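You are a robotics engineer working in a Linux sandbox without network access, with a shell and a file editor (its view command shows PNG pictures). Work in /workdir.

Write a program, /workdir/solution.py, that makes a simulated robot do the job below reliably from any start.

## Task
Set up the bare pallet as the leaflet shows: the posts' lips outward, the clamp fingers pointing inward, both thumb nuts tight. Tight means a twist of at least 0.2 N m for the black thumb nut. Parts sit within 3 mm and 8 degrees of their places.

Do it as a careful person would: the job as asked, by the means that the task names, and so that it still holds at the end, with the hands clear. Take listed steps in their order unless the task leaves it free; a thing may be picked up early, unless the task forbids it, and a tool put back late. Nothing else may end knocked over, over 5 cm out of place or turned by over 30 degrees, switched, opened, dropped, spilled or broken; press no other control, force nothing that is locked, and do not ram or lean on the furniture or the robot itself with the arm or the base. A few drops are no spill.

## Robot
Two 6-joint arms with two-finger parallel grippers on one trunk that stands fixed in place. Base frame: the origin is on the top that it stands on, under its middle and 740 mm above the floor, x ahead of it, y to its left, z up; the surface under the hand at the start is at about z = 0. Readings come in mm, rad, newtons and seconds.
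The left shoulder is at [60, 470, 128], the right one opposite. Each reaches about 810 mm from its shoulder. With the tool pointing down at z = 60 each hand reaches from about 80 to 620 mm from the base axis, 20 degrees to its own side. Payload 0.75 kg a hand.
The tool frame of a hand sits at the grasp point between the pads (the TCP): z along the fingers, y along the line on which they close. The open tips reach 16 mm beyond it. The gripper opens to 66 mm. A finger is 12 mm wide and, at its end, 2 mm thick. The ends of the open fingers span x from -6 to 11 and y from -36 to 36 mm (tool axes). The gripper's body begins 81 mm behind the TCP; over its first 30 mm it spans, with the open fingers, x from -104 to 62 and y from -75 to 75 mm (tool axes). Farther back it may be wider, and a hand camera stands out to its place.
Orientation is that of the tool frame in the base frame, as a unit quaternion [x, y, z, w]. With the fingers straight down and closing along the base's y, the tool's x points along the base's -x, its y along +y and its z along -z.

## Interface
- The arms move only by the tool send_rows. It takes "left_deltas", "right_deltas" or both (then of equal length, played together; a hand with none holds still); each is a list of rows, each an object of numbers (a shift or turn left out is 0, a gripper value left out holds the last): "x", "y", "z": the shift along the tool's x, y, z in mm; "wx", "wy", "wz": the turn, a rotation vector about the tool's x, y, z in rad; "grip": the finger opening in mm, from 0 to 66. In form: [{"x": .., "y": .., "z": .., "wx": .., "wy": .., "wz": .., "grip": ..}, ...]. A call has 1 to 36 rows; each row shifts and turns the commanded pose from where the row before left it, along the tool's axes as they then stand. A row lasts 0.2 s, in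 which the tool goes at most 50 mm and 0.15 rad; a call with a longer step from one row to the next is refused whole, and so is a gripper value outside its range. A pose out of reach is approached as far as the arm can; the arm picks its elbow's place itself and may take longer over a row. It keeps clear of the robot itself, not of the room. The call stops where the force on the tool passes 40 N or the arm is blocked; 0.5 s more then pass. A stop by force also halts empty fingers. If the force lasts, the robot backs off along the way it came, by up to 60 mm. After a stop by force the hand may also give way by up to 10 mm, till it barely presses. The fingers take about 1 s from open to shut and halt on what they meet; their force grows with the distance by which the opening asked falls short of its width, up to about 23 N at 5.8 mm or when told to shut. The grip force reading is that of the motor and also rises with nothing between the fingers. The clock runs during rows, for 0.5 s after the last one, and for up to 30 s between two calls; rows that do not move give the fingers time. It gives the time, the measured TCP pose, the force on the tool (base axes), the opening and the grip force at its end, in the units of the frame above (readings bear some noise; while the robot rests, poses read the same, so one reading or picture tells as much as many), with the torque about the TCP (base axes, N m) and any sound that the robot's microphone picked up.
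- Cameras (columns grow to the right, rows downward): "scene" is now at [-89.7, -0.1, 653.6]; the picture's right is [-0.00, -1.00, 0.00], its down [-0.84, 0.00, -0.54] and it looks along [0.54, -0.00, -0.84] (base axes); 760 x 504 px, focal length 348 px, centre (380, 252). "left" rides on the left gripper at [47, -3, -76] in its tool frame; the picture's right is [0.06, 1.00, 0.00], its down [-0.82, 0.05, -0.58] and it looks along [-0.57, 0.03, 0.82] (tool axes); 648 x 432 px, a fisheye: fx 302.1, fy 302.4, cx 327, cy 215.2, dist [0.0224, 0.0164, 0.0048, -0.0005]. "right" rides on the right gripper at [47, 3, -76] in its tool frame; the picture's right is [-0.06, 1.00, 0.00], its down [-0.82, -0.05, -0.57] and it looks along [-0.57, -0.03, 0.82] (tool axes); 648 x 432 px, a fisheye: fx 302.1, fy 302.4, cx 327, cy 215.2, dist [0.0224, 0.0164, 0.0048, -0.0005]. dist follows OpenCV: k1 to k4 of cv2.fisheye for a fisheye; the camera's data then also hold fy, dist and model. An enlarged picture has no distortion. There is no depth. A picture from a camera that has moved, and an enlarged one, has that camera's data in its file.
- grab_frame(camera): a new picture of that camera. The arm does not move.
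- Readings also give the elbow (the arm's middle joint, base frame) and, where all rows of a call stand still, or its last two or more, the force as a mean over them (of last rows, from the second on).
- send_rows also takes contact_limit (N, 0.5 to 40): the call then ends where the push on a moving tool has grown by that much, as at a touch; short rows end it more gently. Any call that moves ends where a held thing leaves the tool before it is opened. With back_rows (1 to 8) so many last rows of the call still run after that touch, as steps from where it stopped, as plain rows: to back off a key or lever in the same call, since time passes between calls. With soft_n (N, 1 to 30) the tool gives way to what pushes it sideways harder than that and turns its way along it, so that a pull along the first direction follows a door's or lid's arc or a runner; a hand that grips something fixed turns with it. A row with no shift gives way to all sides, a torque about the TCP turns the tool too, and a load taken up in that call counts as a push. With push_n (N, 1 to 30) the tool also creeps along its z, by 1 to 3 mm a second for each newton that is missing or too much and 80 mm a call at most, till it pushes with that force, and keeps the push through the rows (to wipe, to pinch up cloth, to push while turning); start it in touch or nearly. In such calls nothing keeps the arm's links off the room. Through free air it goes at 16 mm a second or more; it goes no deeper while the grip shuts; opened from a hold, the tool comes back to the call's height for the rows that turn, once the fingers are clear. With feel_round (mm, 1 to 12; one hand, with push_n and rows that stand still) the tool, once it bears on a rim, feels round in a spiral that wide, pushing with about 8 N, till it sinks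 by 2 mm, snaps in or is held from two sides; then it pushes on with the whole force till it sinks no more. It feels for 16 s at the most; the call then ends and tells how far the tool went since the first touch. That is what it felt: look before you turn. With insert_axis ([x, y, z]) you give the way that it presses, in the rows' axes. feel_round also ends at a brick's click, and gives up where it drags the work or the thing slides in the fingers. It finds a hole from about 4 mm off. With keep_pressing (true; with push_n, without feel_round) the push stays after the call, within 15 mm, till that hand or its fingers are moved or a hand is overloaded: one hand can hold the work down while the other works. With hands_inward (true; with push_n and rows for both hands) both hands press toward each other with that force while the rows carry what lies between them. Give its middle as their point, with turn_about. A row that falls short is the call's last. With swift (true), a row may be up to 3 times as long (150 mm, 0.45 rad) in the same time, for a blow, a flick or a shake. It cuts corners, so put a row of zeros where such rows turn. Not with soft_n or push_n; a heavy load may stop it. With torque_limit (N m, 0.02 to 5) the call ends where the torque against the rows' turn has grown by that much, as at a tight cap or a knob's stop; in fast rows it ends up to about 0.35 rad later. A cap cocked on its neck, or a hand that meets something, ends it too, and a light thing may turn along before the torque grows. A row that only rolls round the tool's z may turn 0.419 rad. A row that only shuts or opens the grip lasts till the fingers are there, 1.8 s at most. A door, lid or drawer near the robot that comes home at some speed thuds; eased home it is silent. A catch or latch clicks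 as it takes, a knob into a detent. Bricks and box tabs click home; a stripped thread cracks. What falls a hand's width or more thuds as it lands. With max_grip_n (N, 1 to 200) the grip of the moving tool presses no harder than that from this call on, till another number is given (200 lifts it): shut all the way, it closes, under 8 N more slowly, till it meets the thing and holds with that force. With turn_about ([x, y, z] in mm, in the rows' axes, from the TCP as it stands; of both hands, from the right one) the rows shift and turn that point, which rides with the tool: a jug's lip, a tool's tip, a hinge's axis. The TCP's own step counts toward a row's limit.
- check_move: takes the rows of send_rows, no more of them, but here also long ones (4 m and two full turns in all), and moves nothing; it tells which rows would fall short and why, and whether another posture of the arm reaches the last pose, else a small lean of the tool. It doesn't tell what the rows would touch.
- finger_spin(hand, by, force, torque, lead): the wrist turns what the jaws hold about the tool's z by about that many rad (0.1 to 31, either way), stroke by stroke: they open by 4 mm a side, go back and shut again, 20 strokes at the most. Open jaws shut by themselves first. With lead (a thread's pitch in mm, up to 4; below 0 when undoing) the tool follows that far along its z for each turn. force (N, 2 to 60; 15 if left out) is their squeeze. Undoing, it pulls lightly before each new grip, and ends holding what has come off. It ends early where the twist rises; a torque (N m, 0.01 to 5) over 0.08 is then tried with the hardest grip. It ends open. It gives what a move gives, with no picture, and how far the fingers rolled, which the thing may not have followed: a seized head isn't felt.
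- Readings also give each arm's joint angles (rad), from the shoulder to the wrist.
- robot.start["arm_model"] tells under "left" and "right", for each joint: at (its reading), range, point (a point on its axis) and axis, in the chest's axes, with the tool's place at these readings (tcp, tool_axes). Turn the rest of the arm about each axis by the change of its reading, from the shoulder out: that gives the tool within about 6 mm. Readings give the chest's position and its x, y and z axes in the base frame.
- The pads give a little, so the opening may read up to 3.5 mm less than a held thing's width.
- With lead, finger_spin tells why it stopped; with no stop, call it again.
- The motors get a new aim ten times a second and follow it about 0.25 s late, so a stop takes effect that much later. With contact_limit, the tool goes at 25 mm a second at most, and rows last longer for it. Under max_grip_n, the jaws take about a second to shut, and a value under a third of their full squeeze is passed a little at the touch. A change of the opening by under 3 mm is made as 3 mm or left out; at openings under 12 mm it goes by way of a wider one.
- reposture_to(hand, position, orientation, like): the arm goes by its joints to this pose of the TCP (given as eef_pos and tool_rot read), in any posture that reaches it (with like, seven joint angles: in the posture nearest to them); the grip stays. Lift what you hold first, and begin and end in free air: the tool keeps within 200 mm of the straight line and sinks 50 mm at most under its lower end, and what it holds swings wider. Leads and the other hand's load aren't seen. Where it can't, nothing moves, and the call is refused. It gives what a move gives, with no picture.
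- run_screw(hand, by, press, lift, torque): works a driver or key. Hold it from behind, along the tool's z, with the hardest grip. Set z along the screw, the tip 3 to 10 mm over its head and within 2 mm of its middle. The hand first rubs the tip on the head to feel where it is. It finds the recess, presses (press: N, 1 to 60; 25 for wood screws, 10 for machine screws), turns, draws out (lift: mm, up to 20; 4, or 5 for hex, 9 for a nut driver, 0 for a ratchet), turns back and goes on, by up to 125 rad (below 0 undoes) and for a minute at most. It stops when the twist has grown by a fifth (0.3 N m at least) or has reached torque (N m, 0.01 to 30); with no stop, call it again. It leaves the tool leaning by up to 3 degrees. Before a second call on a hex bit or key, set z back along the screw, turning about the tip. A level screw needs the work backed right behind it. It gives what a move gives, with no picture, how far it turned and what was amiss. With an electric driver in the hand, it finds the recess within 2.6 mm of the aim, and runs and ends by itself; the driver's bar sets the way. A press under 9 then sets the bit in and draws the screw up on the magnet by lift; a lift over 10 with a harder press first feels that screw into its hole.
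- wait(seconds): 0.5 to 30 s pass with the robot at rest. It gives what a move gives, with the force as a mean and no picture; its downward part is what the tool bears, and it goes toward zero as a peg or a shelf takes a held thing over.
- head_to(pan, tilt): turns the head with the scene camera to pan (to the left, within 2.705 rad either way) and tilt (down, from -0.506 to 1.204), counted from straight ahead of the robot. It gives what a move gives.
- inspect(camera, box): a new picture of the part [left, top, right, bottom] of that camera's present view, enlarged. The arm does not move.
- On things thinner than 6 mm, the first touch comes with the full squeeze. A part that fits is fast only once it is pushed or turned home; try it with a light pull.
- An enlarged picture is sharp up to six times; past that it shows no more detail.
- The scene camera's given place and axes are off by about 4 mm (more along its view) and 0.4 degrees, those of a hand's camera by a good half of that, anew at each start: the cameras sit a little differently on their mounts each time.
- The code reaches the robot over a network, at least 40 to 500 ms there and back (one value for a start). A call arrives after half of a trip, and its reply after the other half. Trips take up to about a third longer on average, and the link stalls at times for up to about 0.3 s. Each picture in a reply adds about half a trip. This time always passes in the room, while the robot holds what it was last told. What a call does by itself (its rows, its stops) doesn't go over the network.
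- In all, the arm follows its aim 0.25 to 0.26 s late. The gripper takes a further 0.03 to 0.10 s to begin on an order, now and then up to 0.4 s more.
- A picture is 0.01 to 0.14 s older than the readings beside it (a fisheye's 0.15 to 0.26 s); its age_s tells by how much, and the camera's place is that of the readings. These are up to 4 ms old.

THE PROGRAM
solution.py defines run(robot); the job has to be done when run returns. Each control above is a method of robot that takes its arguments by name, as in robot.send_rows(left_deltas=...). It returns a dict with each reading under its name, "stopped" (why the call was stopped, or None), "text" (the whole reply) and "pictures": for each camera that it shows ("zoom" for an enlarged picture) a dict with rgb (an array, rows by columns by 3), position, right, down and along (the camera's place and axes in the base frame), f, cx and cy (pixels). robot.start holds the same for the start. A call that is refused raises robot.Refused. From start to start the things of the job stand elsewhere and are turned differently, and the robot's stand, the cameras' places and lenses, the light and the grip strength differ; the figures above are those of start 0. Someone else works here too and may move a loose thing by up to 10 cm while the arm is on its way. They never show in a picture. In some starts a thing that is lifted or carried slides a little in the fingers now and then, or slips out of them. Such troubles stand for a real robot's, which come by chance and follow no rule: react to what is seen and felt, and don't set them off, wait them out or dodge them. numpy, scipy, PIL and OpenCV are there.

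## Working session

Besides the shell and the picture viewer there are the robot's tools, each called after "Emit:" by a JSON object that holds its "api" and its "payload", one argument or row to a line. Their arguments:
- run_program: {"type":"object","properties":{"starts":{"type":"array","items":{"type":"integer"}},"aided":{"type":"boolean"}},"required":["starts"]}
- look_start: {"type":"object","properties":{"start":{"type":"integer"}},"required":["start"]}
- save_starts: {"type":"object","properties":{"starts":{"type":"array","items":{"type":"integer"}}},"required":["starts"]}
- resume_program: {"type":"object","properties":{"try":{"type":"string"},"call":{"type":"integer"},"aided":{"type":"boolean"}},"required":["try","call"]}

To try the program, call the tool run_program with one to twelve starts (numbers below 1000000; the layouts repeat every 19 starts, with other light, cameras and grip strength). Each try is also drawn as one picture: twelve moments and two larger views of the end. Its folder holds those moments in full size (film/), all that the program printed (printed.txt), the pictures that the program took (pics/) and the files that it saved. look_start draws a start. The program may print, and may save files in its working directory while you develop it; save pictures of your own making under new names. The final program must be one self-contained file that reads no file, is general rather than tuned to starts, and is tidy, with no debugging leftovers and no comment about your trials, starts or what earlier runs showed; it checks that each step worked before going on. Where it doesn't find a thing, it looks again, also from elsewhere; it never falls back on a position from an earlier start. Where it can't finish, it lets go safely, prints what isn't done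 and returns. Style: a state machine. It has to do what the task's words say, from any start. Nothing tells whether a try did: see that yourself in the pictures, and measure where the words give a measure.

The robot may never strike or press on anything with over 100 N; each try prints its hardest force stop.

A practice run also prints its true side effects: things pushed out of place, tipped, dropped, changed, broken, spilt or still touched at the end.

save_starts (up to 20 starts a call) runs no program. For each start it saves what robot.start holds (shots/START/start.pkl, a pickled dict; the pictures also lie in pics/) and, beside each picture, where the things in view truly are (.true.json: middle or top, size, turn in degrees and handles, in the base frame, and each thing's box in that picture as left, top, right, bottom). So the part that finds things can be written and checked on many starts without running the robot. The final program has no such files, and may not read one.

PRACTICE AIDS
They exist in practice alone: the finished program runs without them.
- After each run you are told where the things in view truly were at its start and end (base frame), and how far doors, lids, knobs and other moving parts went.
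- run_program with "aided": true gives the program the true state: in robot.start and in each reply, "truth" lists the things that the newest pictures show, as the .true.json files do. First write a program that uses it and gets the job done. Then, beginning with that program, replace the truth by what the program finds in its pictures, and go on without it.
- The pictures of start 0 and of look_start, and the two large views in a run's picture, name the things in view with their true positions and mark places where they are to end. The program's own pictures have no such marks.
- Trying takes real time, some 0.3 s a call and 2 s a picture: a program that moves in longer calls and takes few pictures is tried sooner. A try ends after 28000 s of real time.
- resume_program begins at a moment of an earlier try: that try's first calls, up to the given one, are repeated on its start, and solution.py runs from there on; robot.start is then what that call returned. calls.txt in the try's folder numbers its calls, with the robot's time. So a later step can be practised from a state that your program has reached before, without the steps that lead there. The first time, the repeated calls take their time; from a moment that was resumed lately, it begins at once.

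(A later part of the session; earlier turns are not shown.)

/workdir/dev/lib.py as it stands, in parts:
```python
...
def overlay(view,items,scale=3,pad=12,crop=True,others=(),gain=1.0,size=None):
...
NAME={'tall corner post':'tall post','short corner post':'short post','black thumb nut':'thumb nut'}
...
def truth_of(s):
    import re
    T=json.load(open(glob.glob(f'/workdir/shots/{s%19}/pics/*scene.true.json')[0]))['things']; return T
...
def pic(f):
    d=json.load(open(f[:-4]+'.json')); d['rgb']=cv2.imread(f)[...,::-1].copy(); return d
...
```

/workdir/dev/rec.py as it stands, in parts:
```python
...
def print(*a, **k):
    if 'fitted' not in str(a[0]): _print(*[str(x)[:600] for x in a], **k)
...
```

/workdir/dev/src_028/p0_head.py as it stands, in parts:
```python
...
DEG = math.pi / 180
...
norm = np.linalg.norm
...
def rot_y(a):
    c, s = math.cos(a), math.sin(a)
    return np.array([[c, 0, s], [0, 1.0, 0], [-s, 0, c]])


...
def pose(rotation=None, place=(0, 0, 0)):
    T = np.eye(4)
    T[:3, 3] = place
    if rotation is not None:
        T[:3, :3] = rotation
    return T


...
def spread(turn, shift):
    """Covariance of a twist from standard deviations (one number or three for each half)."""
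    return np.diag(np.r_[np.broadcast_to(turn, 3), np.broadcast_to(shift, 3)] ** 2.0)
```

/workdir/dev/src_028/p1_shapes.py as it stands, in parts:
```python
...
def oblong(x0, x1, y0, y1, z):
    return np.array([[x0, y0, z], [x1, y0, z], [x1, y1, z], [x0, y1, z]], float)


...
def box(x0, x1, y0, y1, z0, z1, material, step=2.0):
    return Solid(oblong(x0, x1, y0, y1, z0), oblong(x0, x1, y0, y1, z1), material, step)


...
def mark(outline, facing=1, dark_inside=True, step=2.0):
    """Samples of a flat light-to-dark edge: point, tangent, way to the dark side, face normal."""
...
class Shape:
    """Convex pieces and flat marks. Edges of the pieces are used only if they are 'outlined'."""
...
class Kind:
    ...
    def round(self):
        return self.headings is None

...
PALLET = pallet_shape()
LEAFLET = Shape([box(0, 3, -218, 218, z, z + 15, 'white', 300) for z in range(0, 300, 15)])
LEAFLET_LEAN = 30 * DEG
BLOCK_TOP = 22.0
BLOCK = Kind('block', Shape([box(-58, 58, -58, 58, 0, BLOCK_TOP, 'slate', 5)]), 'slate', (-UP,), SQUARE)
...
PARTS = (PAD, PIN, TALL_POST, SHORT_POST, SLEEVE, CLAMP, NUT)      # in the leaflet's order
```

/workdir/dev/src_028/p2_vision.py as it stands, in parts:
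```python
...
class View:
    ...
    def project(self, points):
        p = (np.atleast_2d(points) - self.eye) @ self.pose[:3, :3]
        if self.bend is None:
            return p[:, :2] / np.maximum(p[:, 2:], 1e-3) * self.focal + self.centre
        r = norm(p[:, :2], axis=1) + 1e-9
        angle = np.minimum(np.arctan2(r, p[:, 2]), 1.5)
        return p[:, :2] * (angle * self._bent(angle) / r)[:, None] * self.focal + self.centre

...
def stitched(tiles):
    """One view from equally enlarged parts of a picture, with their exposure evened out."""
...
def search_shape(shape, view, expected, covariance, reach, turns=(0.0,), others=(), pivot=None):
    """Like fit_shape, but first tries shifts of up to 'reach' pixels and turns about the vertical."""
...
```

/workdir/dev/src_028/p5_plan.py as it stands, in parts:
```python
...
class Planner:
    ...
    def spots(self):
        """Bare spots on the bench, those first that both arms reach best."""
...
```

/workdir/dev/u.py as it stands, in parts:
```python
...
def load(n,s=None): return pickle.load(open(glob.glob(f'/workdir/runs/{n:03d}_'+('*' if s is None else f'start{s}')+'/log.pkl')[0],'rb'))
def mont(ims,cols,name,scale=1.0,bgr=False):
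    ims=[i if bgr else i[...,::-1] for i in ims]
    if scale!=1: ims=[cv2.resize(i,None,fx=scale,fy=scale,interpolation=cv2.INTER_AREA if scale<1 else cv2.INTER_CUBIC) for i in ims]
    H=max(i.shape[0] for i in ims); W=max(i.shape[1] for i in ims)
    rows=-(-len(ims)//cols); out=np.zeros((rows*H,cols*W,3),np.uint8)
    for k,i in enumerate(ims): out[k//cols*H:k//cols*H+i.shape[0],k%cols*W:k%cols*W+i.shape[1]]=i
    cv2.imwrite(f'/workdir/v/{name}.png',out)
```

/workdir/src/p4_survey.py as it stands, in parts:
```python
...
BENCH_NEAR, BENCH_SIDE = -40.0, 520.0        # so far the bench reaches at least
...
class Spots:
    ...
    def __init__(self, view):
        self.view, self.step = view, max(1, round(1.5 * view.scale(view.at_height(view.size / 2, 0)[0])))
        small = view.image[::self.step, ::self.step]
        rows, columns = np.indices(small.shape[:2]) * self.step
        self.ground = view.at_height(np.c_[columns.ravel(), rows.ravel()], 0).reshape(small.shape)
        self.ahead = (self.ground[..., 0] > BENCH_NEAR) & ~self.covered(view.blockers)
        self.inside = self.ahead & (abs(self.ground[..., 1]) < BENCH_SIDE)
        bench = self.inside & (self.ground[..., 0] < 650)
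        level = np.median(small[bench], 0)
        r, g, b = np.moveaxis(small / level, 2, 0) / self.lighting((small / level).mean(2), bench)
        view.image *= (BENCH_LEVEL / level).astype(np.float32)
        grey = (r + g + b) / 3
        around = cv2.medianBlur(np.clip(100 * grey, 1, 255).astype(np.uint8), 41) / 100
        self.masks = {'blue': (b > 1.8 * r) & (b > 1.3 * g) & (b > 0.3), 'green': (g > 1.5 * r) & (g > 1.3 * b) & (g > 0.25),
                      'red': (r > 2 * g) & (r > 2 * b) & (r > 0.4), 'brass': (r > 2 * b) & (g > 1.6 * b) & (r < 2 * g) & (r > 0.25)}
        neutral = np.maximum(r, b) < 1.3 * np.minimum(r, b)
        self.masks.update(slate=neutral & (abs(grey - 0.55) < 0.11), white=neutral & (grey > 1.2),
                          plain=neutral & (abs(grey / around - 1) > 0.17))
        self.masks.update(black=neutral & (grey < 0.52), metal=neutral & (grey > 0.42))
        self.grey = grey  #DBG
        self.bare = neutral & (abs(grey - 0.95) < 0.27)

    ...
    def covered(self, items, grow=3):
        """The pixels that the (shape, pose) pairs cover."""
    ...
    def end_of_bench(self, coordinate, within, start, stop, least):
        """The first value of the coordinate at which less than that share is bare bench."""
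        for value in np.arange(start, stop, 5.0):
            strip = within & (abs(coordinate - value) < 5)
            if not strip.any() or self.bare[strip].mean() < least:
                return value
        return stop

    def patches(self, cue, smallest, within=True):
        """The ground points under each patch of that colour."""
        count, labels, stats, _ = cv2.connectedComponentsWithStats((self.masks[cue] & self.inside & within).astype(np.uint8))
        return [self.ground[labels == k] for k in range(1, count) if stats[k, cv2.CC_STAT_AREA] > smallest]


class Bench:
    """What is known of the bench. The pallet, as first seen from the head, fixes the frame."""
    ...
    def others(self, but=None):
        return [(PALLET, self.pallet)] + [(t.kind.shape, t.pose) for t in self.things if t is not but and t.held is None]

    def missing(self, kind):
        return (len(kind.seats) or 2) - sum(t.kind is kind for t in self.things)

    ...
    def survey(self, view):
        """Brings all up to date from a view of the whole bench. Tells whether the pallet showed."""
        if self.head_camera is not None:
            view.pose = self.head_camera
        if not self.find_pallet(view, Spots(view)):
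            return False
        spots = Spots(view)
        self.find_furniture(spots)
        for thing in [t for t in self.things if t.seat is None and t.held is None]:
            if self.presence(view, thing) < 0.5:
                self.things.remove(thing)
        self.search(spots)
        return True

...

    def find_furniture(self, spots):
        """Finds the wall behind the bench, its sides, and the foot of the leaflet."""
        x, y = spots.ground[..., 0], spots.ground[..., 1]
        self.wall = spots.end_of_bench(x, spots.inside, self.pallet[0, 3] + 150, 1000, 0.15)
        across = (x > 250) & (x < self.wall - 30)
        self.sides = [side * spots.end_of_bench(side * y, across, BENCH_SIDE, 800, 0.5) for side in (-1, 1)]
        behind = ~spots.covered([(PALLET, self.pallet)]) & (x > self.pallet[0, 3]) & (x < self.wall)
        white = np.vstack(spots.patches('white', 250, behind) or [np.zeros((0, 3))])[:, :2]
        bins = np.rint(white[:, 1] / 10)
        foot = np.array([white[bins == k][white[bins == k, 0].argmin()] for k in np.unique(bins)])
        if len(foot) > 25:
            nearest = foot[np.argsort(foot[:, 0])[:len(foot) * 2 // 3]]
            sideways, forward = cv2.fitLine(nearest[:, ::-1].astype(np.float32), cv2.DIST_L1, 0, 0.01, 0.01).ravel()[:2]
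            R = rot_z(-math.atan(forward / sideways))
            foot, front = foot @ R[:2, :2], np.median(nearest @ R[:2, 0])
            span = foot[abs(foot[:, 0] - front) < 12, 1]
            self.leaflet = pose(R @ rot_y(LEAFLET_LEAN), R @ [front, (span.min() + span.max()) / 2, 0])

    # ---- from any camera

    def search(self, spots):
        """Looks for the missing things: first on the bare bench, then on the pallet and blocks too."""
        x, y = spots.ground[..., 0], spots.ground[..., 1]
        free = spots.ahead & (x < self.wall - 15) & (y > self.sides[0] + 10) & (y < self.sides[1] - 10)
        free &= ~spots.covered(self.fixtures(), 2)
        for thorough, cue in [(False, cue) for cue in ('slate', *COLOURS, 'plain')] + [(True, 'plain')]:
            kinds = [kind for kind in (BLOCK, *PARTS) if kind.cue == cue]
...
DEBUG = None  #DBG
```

View /workdir/v/a.png

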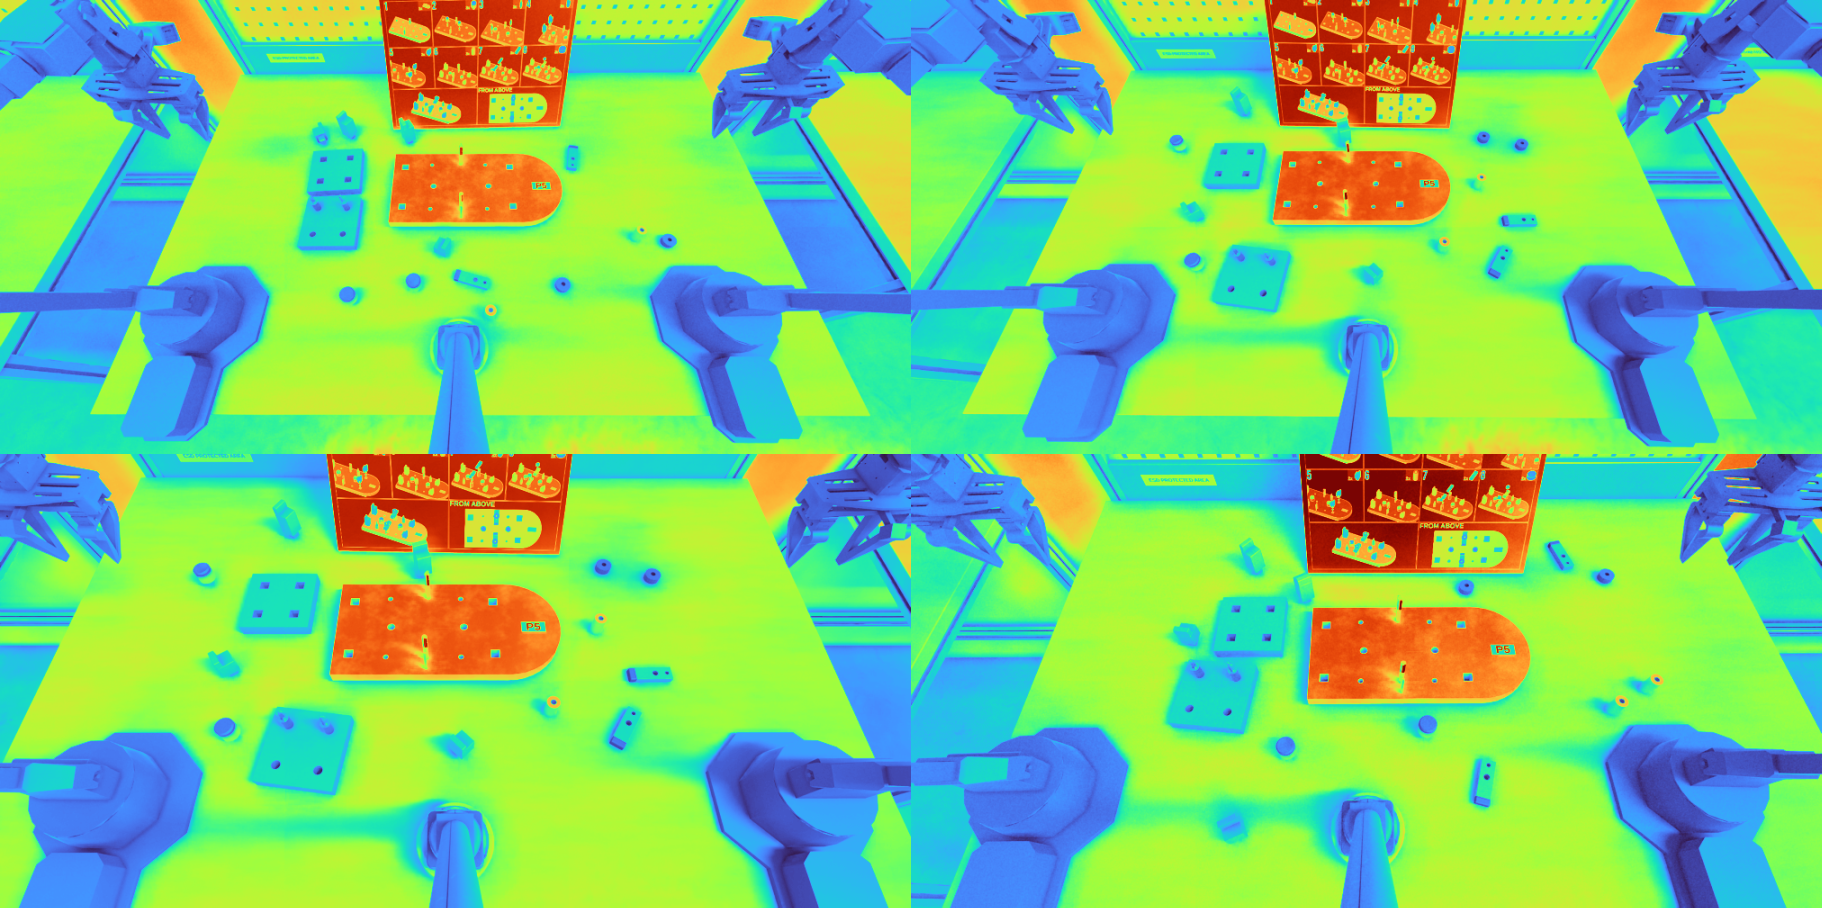

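```bash
cd /workdir/src; python3 - <<'E'
s=open('p4_survey.py').read()
s=s.replace("slate=neutral & (abs(grey - 0.55) < 0.11), white=neutral & (grey > 1.2)","slate=neutral & (abs(grey - 0.58) < 0.11), white=neutral & (grey > 1.27)")
s=s.replace("        self.grey = grey  #DBG\n","")
old=s[s.index("    def find_furniture"):s.index("    # ---- from any camera")]
new='''    def find_edges_of_bench(self, spots):
        x, y = spots.ground[..., 0], spots.ground[..., 1]
        self.wall = spots.end_of_bench(x, spots.inside, self.pallet[0, 3] + 150, 1000, 0.15)
        across = (x > 250) & (x < self.wall - 30)
        self.sides = [side * spots.end_of_bench(side * y, across, BENCH_SIDE, 800, 0.5) for side in (-1, 1)]

    def find_leaflet(self, spots):
        """Fits the leaflet, which stands behind the pallet, to a white patch there."""
        x = spots.ground[..., 0]
        behind = ~spots.covered([(PALLET, self.pallet)]) & (x > self.pallet[0, 3]) & (x < self.wall)
        upright = spread([0.1 * DEG, 2 * DEG, 5 * DEG], [20, 20, 0.5])
        for patch in sorted(spots.patches('white', 250, behind), key=len, reverse=True)[:3]:
            front = np.percentile(patch[:, 0], 3)
            foot = patch[patch[:, 0] < front + 60, 1]
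            guess = pose(rot_y(-LEAFLET_SLOPE), (front - 5, (foot.min() + foot.max()) / 2, 0))
            fit = search_shape(LEAFLET, spots.view, guess, upright, 45, np.linspace(-12, 12, 13) * DEG, self.others(), guess[:3, 3])
            if DEBUG is not None: DEBUG.append(('leaflet', fit))  #DBG
            if fit.share > 0.6:
                self.leaflet = fit.pose
                return

'''
s=s.replace(old,new)
s=s.replace("        self.find_furniture(spots)\n","        self.find_edges_of_bench(spots)\n        self.find_leaflet(spots)\n")
open('p4_survey.py','w').write(s)
s=open('p1_shapes.py').read()
s=s.replace("""LEAFLET = Shape([box(0, 3, -218, 218, z, z + 15, 'white', 300) for z in range(0, 300, 15)])
LEAFLET_LEAN = 30 * DEG""","""LEAFLET = Shape([box(x, x + 15, -218, 218, -3, 0, 'white', 300) for x in range(0, 300, 15)],
                [mark(oblong(0, 300, -218, 218, 0), dark_inside=False, step=6)], outlined=False)
LEAFLET_SLOPE = 60 * DEG""")
open('p1_shapes.py','w').write(s)
E
cd ../dev; cat > k7.py <<'E'
import lib
from lib import *
ims=[]
for n,s,P,Q in pickle.load(open('panos.pkl','rb')):
    v=stitched([pic(f) for f in P])
    B=Bench([(60,470,128),(60,-470,128)]); lib.DEBUG=[]
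    B.search=lambda spots:None
    t=time.time(); ok=B.survey(v); t=time.time()-t
    F=[f for a,f in lib.DEBUG if isinstance(a,str)]; L=F[-1].pose
    print(s,s%19,ok,'f %.0f'%(v.focal[0]*285/760),'%.1fs'%t,'wall %.0f'%B.wall,B.sides,[(round(f.share,2),f.count) for f in F],L[:3,3],'yaw %.1f slope %.1f'%(math.degrees(math.atan2(L[1,0],L[0,0])),math.degrees(math.asin(L[2,0]))))
    if s in (68,54,73,44): ims.append(overlay(v,[(LEAFLET,L)],size=700))
mont(ims,2,'a')
E
python3 k7.py
```

```text
19 0 True f 294 1.3s wall 799 [np.float64(-635.0), np.float64(675.0)] [(np.float64(0.71), np.float64(110.0))] [558.14 -27.83  -0.  ] yaw -0.1 slope 60.1
20 1 True f 323 1.0s wall 795 [np.float64(-640.0), np.float64(665.0)] [(np.float64(0.69), np.float64(95.0))] [589.6   -2.18  -0.  ] yaw 0.0 slope 60.0
21 2 True f 327 1.0s wall 743 [-800, np.float64(575.0)] [(np.float64(0.7), np.float64(101.0))] [533.4  -84.57   0.01] yaw 0.1 slope 60.3
22 3 True f 333 0.9s wall 701 [np.float64(-640.0), np.float64(670.0)] [(np.float64(0.73), np.float64(110.0))] [490.76 -10.09  -0.  ] yaw 0.2 slope 60.1
23 4 True f 371 1.1s wall 800 [np.float64(-630.0), np.float64(680.0)] [(np.float64(0.74), np.float64(92.0))] [556.22 147.05  -0.01] yaw 3.2 slope 59.9
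24 5 True f 346 1.1s wall 794 [np.float64(-640.0), np.float64(670.0)] [(np.float64(0.72), np.float64(95.0))] [568.8   12.07  -0.  ] yaw 0.5 slope 60.0
25 6 True f 348 0.9s wall 756 [np.float64(-680.0), np.float64(630.0)] [(np.float64(0.71), np.float64(96.0))] [543.47 -37.58  -0.  ] yaw 1.2 slope 60.1
26 7 True f 391 0.9s wall 746 [np.float64(-580.0), np.float64(730.0)] [(np.float64(0.73), np.float64(90.0))] [533.22  81.72  -0.  ] yaw -0.5 slope 60.2
27 8 True f 339 1.0s wall 798 [np.float64(-630.0), np.float64(675.0)] [(np.float64(0.76), np.float64(100.0))] [586.06  16.96  -0.  ] yaw -0.1 slope 60.2
28 9 True f 318 1.0s wall 811 [np.float64(-635.0), np.float64(670.0)] [(np.float64(0.68), np.float64(94.0))] [590.95   9.21  -0.  ] yaw -2.1 slope 60.0
34 15 True f 336 1.1s wall 800 [np.float64(-725.0), np.float64(580.0)] [(np.float64(0.74), np.float64(98.0))] [588.6 -68.2  -0. ] yaw 0.6 slope 60.2
37 18 True f 284 1.2s wall 806 [np.float64(-690.0), np.float64(620.0)] [(np.float64(0.7), np.float64(108.0))] [572.98 -35.87   0.02] yaw -0.2 slope 60.3
38 0 True f 301 1.2s wall 795 [np.float64(-640.0), np.float64(670.0)] [(np.float64(0.71), np.float64(109.0))] [560.13 -29.11  -0.  ] yaw 0.4 slope 59.7
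40 2 True f 301 1.1s wall 752 [np.float64(-740.0), np.float64(570.0)] [(np.float64(0.69), np.float64(108.0))] [538.22 -90.76   0.  ] yaw -0.3 slope 61.1
42 4 True f 287 0.8s wall 806 [np.float64(-640.0), np.float64(670.0)] [(np.float64(0.68), np.float64(107.0))] [560.82 149.97   0.03] yaw 3.3 slope 59.7
44 6 True f 288 1.0s wall 745 [np.float64(-690.0), np.float64(620.0)] [(np.float64(0.69), np.float64(112.0))] [537.79 -56.49  -0.01] yaw 1.4 slope 60.1
43 5 True f 389 1.4s wall 807 [np.float64(-640.0), np.float64(670.0)] [(np.float64(0.75), np.float64(86.0))] [581.12  -0.92  -0.  ] yaw -0.0 slope 59.8
45 7 True f 355 0.9s wall 749 [np.float64(-580.0), np.float64(730.0)] [(np.float64(0.71), np.float64(96.0))] [531.71  81.61  -0.  ] yaw 0.3 slope 60.1
46 8 True f 392 1.0s wall 794 [np.float64(-635.0), np.float64(675.0)] [(np.float64(0.82), np.float64(89.0))] [597.    16.83   0.  ] yaw 0.0 slope 59.9
48 10 True f 363 1.1s wall 813 [np.float64(-640.0), np.float64(670.0)] [(np.float64(0.77), np.float64(92.0))] [588.52  -4.27  -0.  ] yaw -0.8 slope 60.1
49 11 True f 305 0.9s wall 706 [np.float64(-735.0), np.float64(575.0)] [(np.float64(0.72), np.float64(116.0))] [ 488.12 -105.19    0.04] yaw -0.6 slope 60.7
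50 12 True f 376 0.9s wall 803 [np.float64(-625.0), np.float64(685.0)] [(np.float64(0.75), np.float64(92.0))] [567.12  48.35  -0.  ] yaw -0.2 slope 60.1
39 1 True f 295 1.0s wall 805 [np.float64(-640.0), np.float64(670.0)] [(np.float64(0.67), np.float64(99.0))] [597.5   -0.17   0.01] yaw 0.0 slope 60.0
41 3 True f 288 0.9s wall 699 [np.float64(-630.0), np.float64(680.0)] [(np.float64(0.7), np.float64(119.0))] [488.3    9.78  -0.  ] yaw -0.2 slope 59.5
51 13 True f 382 1.0s wall 808 [np.float64(-645.0), np.float64(665.0)] [(np.float64(0.81), np.float64(92.0))] [591.6    0.29  -0.  ] yaw -2.3 slope 60.0
52 14 True f 320 0.9s wall 802 [np.float64(-635.0), np.float64(675.0)] [(np.float64(0.72), np.float64(100.0))] [588.31  34.53  -0.  ] yaw -0.7 slope 60.3
54 16 True f 288 1.0s wall 750 [np.float64(-640.0), np.float64(670.0)] [(np.float64(0.68), np.float64(109.0))] [534.2    3.02   0.03] yaw -1.1 slope 60.0
55 17 True f 360 0.9s wall 743 [np.float64(-585.0), np.float64(595.0)] [(np.float64(0.71), np.float64(97.0))] [527.27 116.8    0.  ] yaw -0.9 slope 60.0
60 3 True f 332 0.9s wall 701 [np.float64(-640.0), np.float64(670.0)] [(np.float64(0.73), np.float64(111.0))] [491.24 -11.02   0.01] yaw 0.6 slope 60.2
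61 4 True f 395 0.9s wall 796 [np.float64(-640.0), np.float64(670.0)] [(np.float64(0.76), np.float64(90.0))] [561.12 139.94  -0.01] yaw 3.6 slope 60.0
70 13 True f 292 1.0s wall 803 [np.float64(-630.0), np.float64(675.0)] [(np.float64(0.73), np.float64(109.0))] [591.48  -1.06   0.  ] yaw -1.8 slope 59.9
71 14 True f 296 0.9s wall 799 [np.float64(-630.0), np.float64(680.0)] [(np.float64(0.71), np.float64(107.0))] [585.92  27.12  -0.  ] yaw -0.1 slope 60.0
73 16 True f 379 0.9s wall 746 [np.float64(-635.0), np.float64(675.0)] [(np.float64(0.73), np.float64(93.0))] [530.55   6.5   -0.  ] yaw -1.2 slope 60.1
74 17 True f 330 0.9s wall 762 [np.float64(-590.0), np.float64(720.0)] [(np.float64(0.71), np.float64(100.0))] [547.11 111.9    0.  ] yaw -0.8 slope 60.0
62 5 True f 290 1.1s wall 798 [np.float64(-625.0), np.float64(680.0)] [(np.float64(0.72), np.float64(111.0))] [567.8   21.7    0.03] yaw 0.3 slope 60.1
64 7 True f 309 1.0s wall 749 [np.float64(-585.0), np.float64(725.0)] [(np.float64(0.7), np.float64(105.0))] [536.27  76.24   0.01] yaw -0.3 slope 59.6
66 9 True f 312 1.0s wall 794 [np.float64(-625.0), np.float64(680.0)] [(np.float64(0.64), np.float64(92.0))] [582.72   5.09   0.  ] yaw -2.5 slope 59.9
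67 10 True f 299 0.8s wall 803 [np.float64(-630.0), np.float64(680.0)] [(np.float64(0.65), np.float64(98.0))] [577.4   -9.42  -0.  ] yaw -0.8 slope 59.9
68 11 True f 359 0.9s wall 702 [np.float64(-735.0), np.float64(740.0)] [(np.float64(0.74), np.float64(105.0))] [ 490.29 -103.2     0.  ] yaw -0.2 slope 60.2
89 13 True f 316 1.1s wall 795 [np.float64(-635.0), np.float64(675.0)] [(np.float64(0.74), np.float64(105.0))] [583.74  12.5   -0.  ] yaw -1.4 slope 60.0
```

View /workdir/v/a.png

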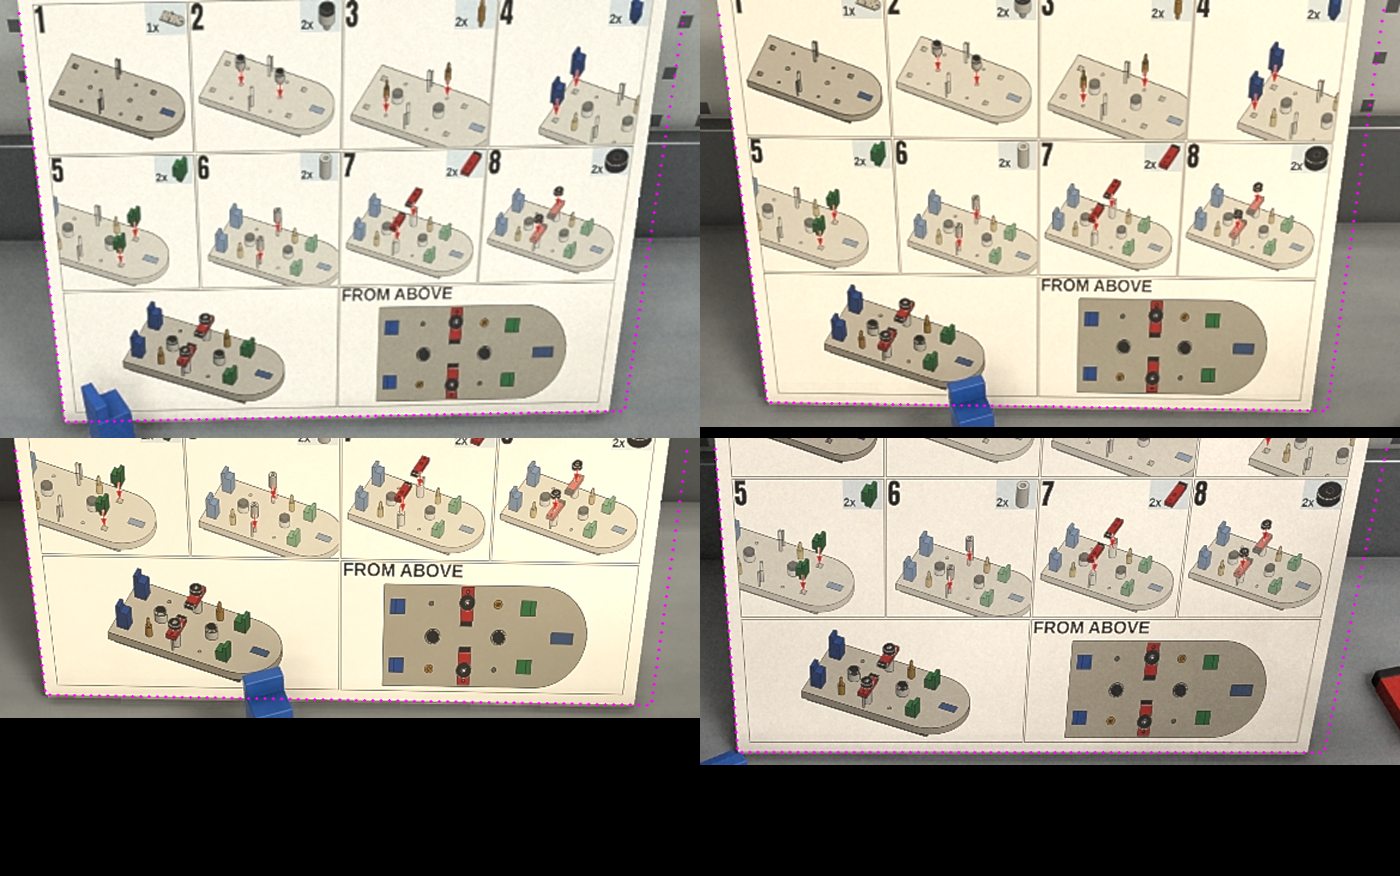

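```bash
cd /workdir/src; sed -i 's/-218, 218/-211, 211/g' p1_shapes.py; cd ../dev; cat > k8.py <<'E'
import lib,sys
from lib import *
for n,s,P,Q in pickle.load(open('panos.pkl','rb'))[int(sys.argv[1])::2]:
    v=stitched([pic(f) for f in P])
    B=Bench([(60,470,128),(60,-470,128)]); lib.DEBUG=[]
    t=time.time(); ok=B.survey(v); t=time.time()-t
    F=[f for a,f in lib.DEBUG if isinstance(a,str)]
    T=truth_of(s); off=np.median([th.middle-min(T,key=lambda t:norm(np.array(t['centre'])-th.middle))['centre'] for th in B.things],0)
    bad=[]
    for th in B.things:
        if th.kind is BLOCK: continue
        tt=min(T,key=lambda t:norm(np.array(t['centre'])-th.middle)); d=th.middle-tt['centre']-off; k=NAME.get(tt['name'],tt['name'])
        if k!=th.kind.name or norm(d)>6 or (th.pose[2,2]>.9)!=(not tt['tilt']): bad.append((th.kind.name,k,d.round(),round(th.pose[2,2],1)))
    print(s,s%19,ok,'%.1fs'%t,'leaflet',['%.2f'%f.share for f in F],'missing',[k.name for k in (BLOCK,*PARTS) if B.missing(k)],bad,flush=True)
E
export OMP_NUM_THREADS=1 OPENBLAS_NUM_THREADS=1; python3 k8.py 0 > /tmp/a.txt & python3 k8.py 1 > /tmp/b.txt; wait; sort -n /tmp/a.txt /tmp/b.txt | cut -c1-200
```

```text
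19 0 True 16.1s leaflet ['0.99'] missing [] []
20 1 True 11.7s leaflet ['0.94'] missing [] []
21 2 True 17.7s leaflet ['0.96'] missing [] [('spacer sleeve', 'spacer sleeve', array([ 209., -315.,   -8.]), np.float64(0.0)), ('spacer sleeve', 'spacer sleeve', array([ -15., -323.,   -8.]), np.floa
22 3 True 14.2s leaflet ['1.00'] missing [] []
23 4 True 13.7s leaflet ['0.94'] missing [] []
24 5 True 12.9s leaflet ['0.96'] missing [] []
25 6 True 13.3s leaflet ['0.97'] missing [] []
26 7 True 14.1s leaflet ['0.93'] missing [] []
27 8 True 14.3s leaflet ['1.00'] missing [] []
28 9 True 13.5s leaflet ['0.92'] missing [] []
34 15 True 47.0s leaflet ['0.98'] missing ['spacer sleeve'] []
37 18 True 13.7s leaflet ['0.95'] missing [] []
38 0 True 14.6s leaflet ['0.99'] missing [] [('tall post', 'tall post', array([ 24.,  14., -24.]), np.float64(0.0))]
39 1 True 13.4s leaflet ['0.93'] missing [] []
40 2 True 17.8s leaflet ['0.97'] missing [] []
41 3 True 12.7s leaflet ['1.00'] missing [] []
42 4 True 12.0s leaflet ['0.97'] missing [] []
43 5 True 13.7s leaflet ['0.94'] missing [] []
44 6 True 11.8s leaflet ['0.97'] missing [] []
45 7 True 14.6s leaflet ['0.93'] missing [] []
46 8 True 13.9s leaflet ['1.00'] missing [] []
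48 10 True 14.2s leaflet ['0.97'] missing [] []
49 11 True 19.4s leaflet ['1.00'] missing [] []
50 12 True 12.7s leaflet ['0.96'] missing [] []
51 13 True 12.7s leaflet ['1.00'] missing [] [('clamp finger', 'clamp finger', array([-7., -2., -0.]), np.float64(1.0)), ('thumb nut', 'thumb nut', array([-6.,  1., -0.]), np.float64(1.0))]
52 14 True 15.4s leaflet ['0.96'] missing [] []
54 16 True 11.1s leaflet ['0.97'] missing [] []
55 17 True 15.7s leaflet ['0.96'] missing [] []
60 3 True 13.4s leaflet ['1.00'] missing [] []
61 4 True 20.0s leaflet ['0.96'] missing [] []
62 5 True 12.0s leaflet ['0.97'] missing [] []
64 7 True 13.4s leaflet ['0.94'] missing [] []
66 9 True 13.1s leaflet ['0.92'] missing [] []
67 10 True 15.6s leaflet ['0.91'] missing [] []
68 11 True 16.0s leaflet ['1.00'] missing [] []
70 13 True 12.2s leaflet ['1.00'] missing [] []
71 14 True 13.8s leaflet ['0.97'] missing [] []
73 16 True 15.0s leaflet ['0.96'] missing [] []
74 17 True 20.2s leaflet ['0.96'] missing [] []
89 13 True 12.3s leaflet ['1.00'] missing [] []
```

```bash
cd /workdir/dev; cat > k9.py <<'E'
import lib,sys
from lib import *
ims=[]
for n,s,P,Q in pickle.load(open('panos.pkl','rb')):
    if str(s) not in sys.argv[1:]: continue
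    v=stitched([pic(f) for f in P])
    B=Bench([(60,470,128),(60,-470,128)]); lib.DEBUG=[]
    ok=B.survey(v); print(s,B.sides)
    im=overlay(v,[(t.kind.shape,t.pose) for t in B.things],crop=False,scale=.9); ims.append(im)
    for t in truth_of(s):
        if s==34 and 'sleeve' in t['name']: print(t['centre'],v.project(np.array(t['centre'],float))*.9)
    for px,fits in lib.DEBUG:
        if not isinstance(px,str) and fits and (s==38 and 'post' in fits[0][1].kind.name or s==34 and fits[0][1].kind.cue=='plain'): print(px*.9,[(t.kind.name,'%.2f'%w,'%.1f'%t.pose[2,2]) for w,t,f in sorted(fits,key=lambda x:-x[0])[:3]])
mont(ims,1,'a')
E
python3 k9.py 21 34 38 | cut -c1-200 | head -50
```

```text
21 [-800, np.float64(575.0)]
34 [np.float64(-725.0), np.float64(580.0)]
[269.0, -130.0, 18.0] [[1054.84  428.06]]
[624.0, -387.0, 18.0] [[1260.51  149.29]]
[934.2 480.6] [('rest pad', '0.85', '1.0'), ('thumb nut', '0.69', '1.0'), ('thumb nut', '0.51', '-0.0')]
[1342.8  399.6] [('thumb nut', '0.93', '1.0'), ('thumb nut', '0.74', '0.0'), ('thumb nut', '0.73', '0.0')]
[1438.2  345.6] [('thumb nut', '0.94', '1.0'), ('thumb nut', '0.74', '-0.0'), ('thumb nut', '0.73', '-0.0')]
[1517.4  160.2] [('thumb nut', '0.37', '-0.0'), ('thumb nut', '0.35', '0.0'), ('thumb nut', '0.34', '0.0')]
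[815.4 439.2] [('rest pad', '0.89', '1.0'), ('thumb nut', '0.66', '1.0'), ('thumb nut', '0.51', '0.0')]
[1510.2  203.4] [('thumb nut', '0.46', '-0.0'), ('thumb nut', '0.45', '0.0'), ('thumb nut', '0.45', '-0.0')]
[1508.4  180. ] [('thumb nut', '0.39', '-0.0'), ('thumb nut', '0.38', '0.0'), ('thumb nut', '0.38', '0.0')]
[1531.8  194.4] [('thumb nut', '0.44', '0.0'), ('thumb nut', '0.44', '-0.0'), ('thumb nut', '0.40', '-0.0')]
[1758.6  590.4] [('spacer sleeve', '0.45', '0.0'), ('spacer sleeve', '0.45', '-0.0'), ('spacer sleeve', '0.45', '-0.0')]
[1031.4  426.6] [('spacer sleeve', '0.90', '1.0'), ('spacer sleeve', '0.48', '0.0'), ('rest pad', '0.45', '-1.0')]
[768.6 352.8] [('spacer sleeve', '0.47', '0.0'), ('spacer sleeve', '0.47', '-0.0'), ('spacer sleeve', '0.43', '0.0')]
[1240.2  156.6] [('spacer sleeve', '0.42', '0.0'), ('spacer sleeve', '0.42', '-0.0'), ('rest pad', '0.36', '0.0')]
[1553.4  192.6] [('spacer sleeve', '0.43', '0.0'), ('spacer sleeve', '0.43', '-0.0'), ('spacer sleeve', '0.35', '0.0')]
[1501.2  219.6] [('thumb nut', '0.46', '-0.0'), ('thumb nut', '0.45', '0.0'), ('thumb nut', '0.43', '-0.0')]
[1515.6  140.4] [('thumb nut', '0.48', '0.0'), ('thumb nut', '0.42', '-0.0'), ('thumb nut', '0.40', '-0.0')]
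[1540.8  167.4] [('thumb nut', '0.38', '0.0'), ('thumb nut', '0.36', '-0.0'), ('thumb nut', '0.33', '-0.0')]
[1747.8  606.6] [('thumb nut', '0.27', '-0.0'), ('thumb nut', '0.22', '-0.0'), ('thumb nut', '0.21', '0.0')]
[669.6 336.6] [('spacer sleeve', '0.20', '0.0'), ('spacer sleeve', '0.20', '-0.0'), ('thumb nut', '0.19', '0.0')]
[1762.2  635.4] [('thumb nut', '0.31', '-0.0'), ('thumb nut', '0.26', '0.0'), ('thumb nut', '0.26', '0.0')]
[775.8 268.2] [('spacer sleeve', '0.45', '-0.0'), ('spacer sleeve', '0.45', '0.0'), ('spacer sleeve', '0.39', '0.0')]
[797.4 304.2] [('thumb nut', '0.44', '-0.0'), ('spacer sleeve', '0.42', '-0.0'), ('spacer sleeve', '0.42', '0.0')]
[734.4 336.6] [('spacer sleeve', '0.17', '0.0'), ('spacer sleeve', '0.17', '-0.0'), ('spacer sleeve', '0.16', '-0.0')]
[664.2 478.8] [('spacer sleeve', '0.26', '0.0'), ('spacer sleeve', '0.26', '-0.0'), ('spacer sleeve', '0.21', '-0.0')]
[919.8 455.4] [('rest pad', '0.13', '-0.0'), ('rest pad', '0.13', '0.0'), ('rest pad', '0.11', '-1.0')]
[689.4 336.6] [('spacer sleeve', '0.32', '-0.0'), ('spacer sleeve', '0.32', '0.0'), ('spacer sleeve', '0.25', '-0.0')]
[1503.   158.4] [('thumb nut', '0.35', '-0.0'), ('thumb nut', '0.35', '0.0'), ('thumb nut', '0.35', '0.0')]
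[777.6 167.4] [('spacer sleeve', '0.47', '0.0'), ('spacer sleeve', '0.47', '-0.0'), ('spacer sleeve', '0.44', '0.0')]
[801.  264.6] [('spacer sleeve', '0.30', '0.0'), ('spacer sleeve', '0.30', '-0.0'), ('spacer sleeve', '0.30', '-0.0')]
[768.6 370.8] [('spacer sleeve', '0.43', '-0.0'), ('spacer sleeve', '0.43', '0.0'), ('spacer sleeve', '0.42', '0.0')]
[707.4 475.2] [('spacer sleeve', '0.23', '0.0'), ('spacer sleeve', '0.23', '-0.0'), ('rest pad', '0.18', '-1.0')]
[797.4 325.8] [('thumb nut', '0.40', '-0.0'), ('spacer sleeve', '0.39', '0.0'), ('spacer sleeve', '0.39', '-0.0')]
[1530.   151.2] [('thumb nut', '0.35', '-0.0'), ('thumb nut', '0.29', '0.0'), ('thumb nut', '0.26', '-0.0')]
[910.8 190.8] [('spacer sleeve', '0.51', '-0.0'), ('spacer sleeve', '0.51', '0.0'), ('spacer sleeve', '0.45', '0.0')]
[1107.  189.] [('spacer sleeve', '0.49', '-0.0'), ('spacer sleeve', '0.49', '0.0'), ('spacer sleeve', '0.42', '-0.0')]
[1517.4  117. ] [('thumb nut', '0.50', '0.0'), ('thumb nut', '0.45', '0.0'), ('thumb nut', '0.36', '-0.0')]
[934.2 190.8] [('spacer sleeve', '0.43', '0.0'), ('spacer sleeve', '0.43', '-0.0'), ('spacer sleeve', '0.43', '0.0')]
[1737.   592.2] [('spacer sleeve', '0.33', '0.0'), ('spacer sleeve', '0.33', '-0.0'), ('thumb nut', '0.32', '-0.0')]
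[1499.4  194.4] [('thumb nut', '0.44', '0.0'), ('thumb nut', '0.44', '0.0'), ('thumb nut', '0.38', '-0.0')]
[1785.6  639. ] [('spacer sleeve', '0.25', '-0.0'), ('spacer sleeve', '0.25', '0.0'), ('spacer sleeve', '0.25', '-0.0')]
[1083.6  190.8] [('rest pad', '0.47', '0.0'), ('spacer sleeve', '0.41', '0.0'), ('spacer sleeve', '0.41', '-0.0')]
[1517.4  160.2] [('thumb nut', '0.37', '-0.0'), ('thumb nut', '0.35', '0.0'), ('thumb nut', '0.34', '0.0')]
[1512.   199.8] [('thumb nut', '0.51', '0.0'), ('thumb nut', '0.46', '-0.0'), ('thumb nut', '0.43', '0.0')]
[684.  331.2] [('spacer sleeve', '0.33', '0.0'), ('spacer sleeve', '0.33', '-0.0'), ('spacer sleeve', '0.32', '0.0')]
[810. 378.] [('spacer sleeve', '0.43', '0.0'), ('spacer sleeve', '0.43', '-0.0'), ('spacer sleeve', '0.31', '-0.0')]
[815.4 257.4] [('spacer sleeve', '0.37', '0.0'), ('spacer sleeve', '0.37', '-0.0'), ('spacer sleeve', '0.32', '0.0')]
[727.2 325.8] [('thumb nut', '0.26', '0.0'), ('rest pad', '0.25', '0.0'), ('thumb nut', '0.21', '0.0')]
```

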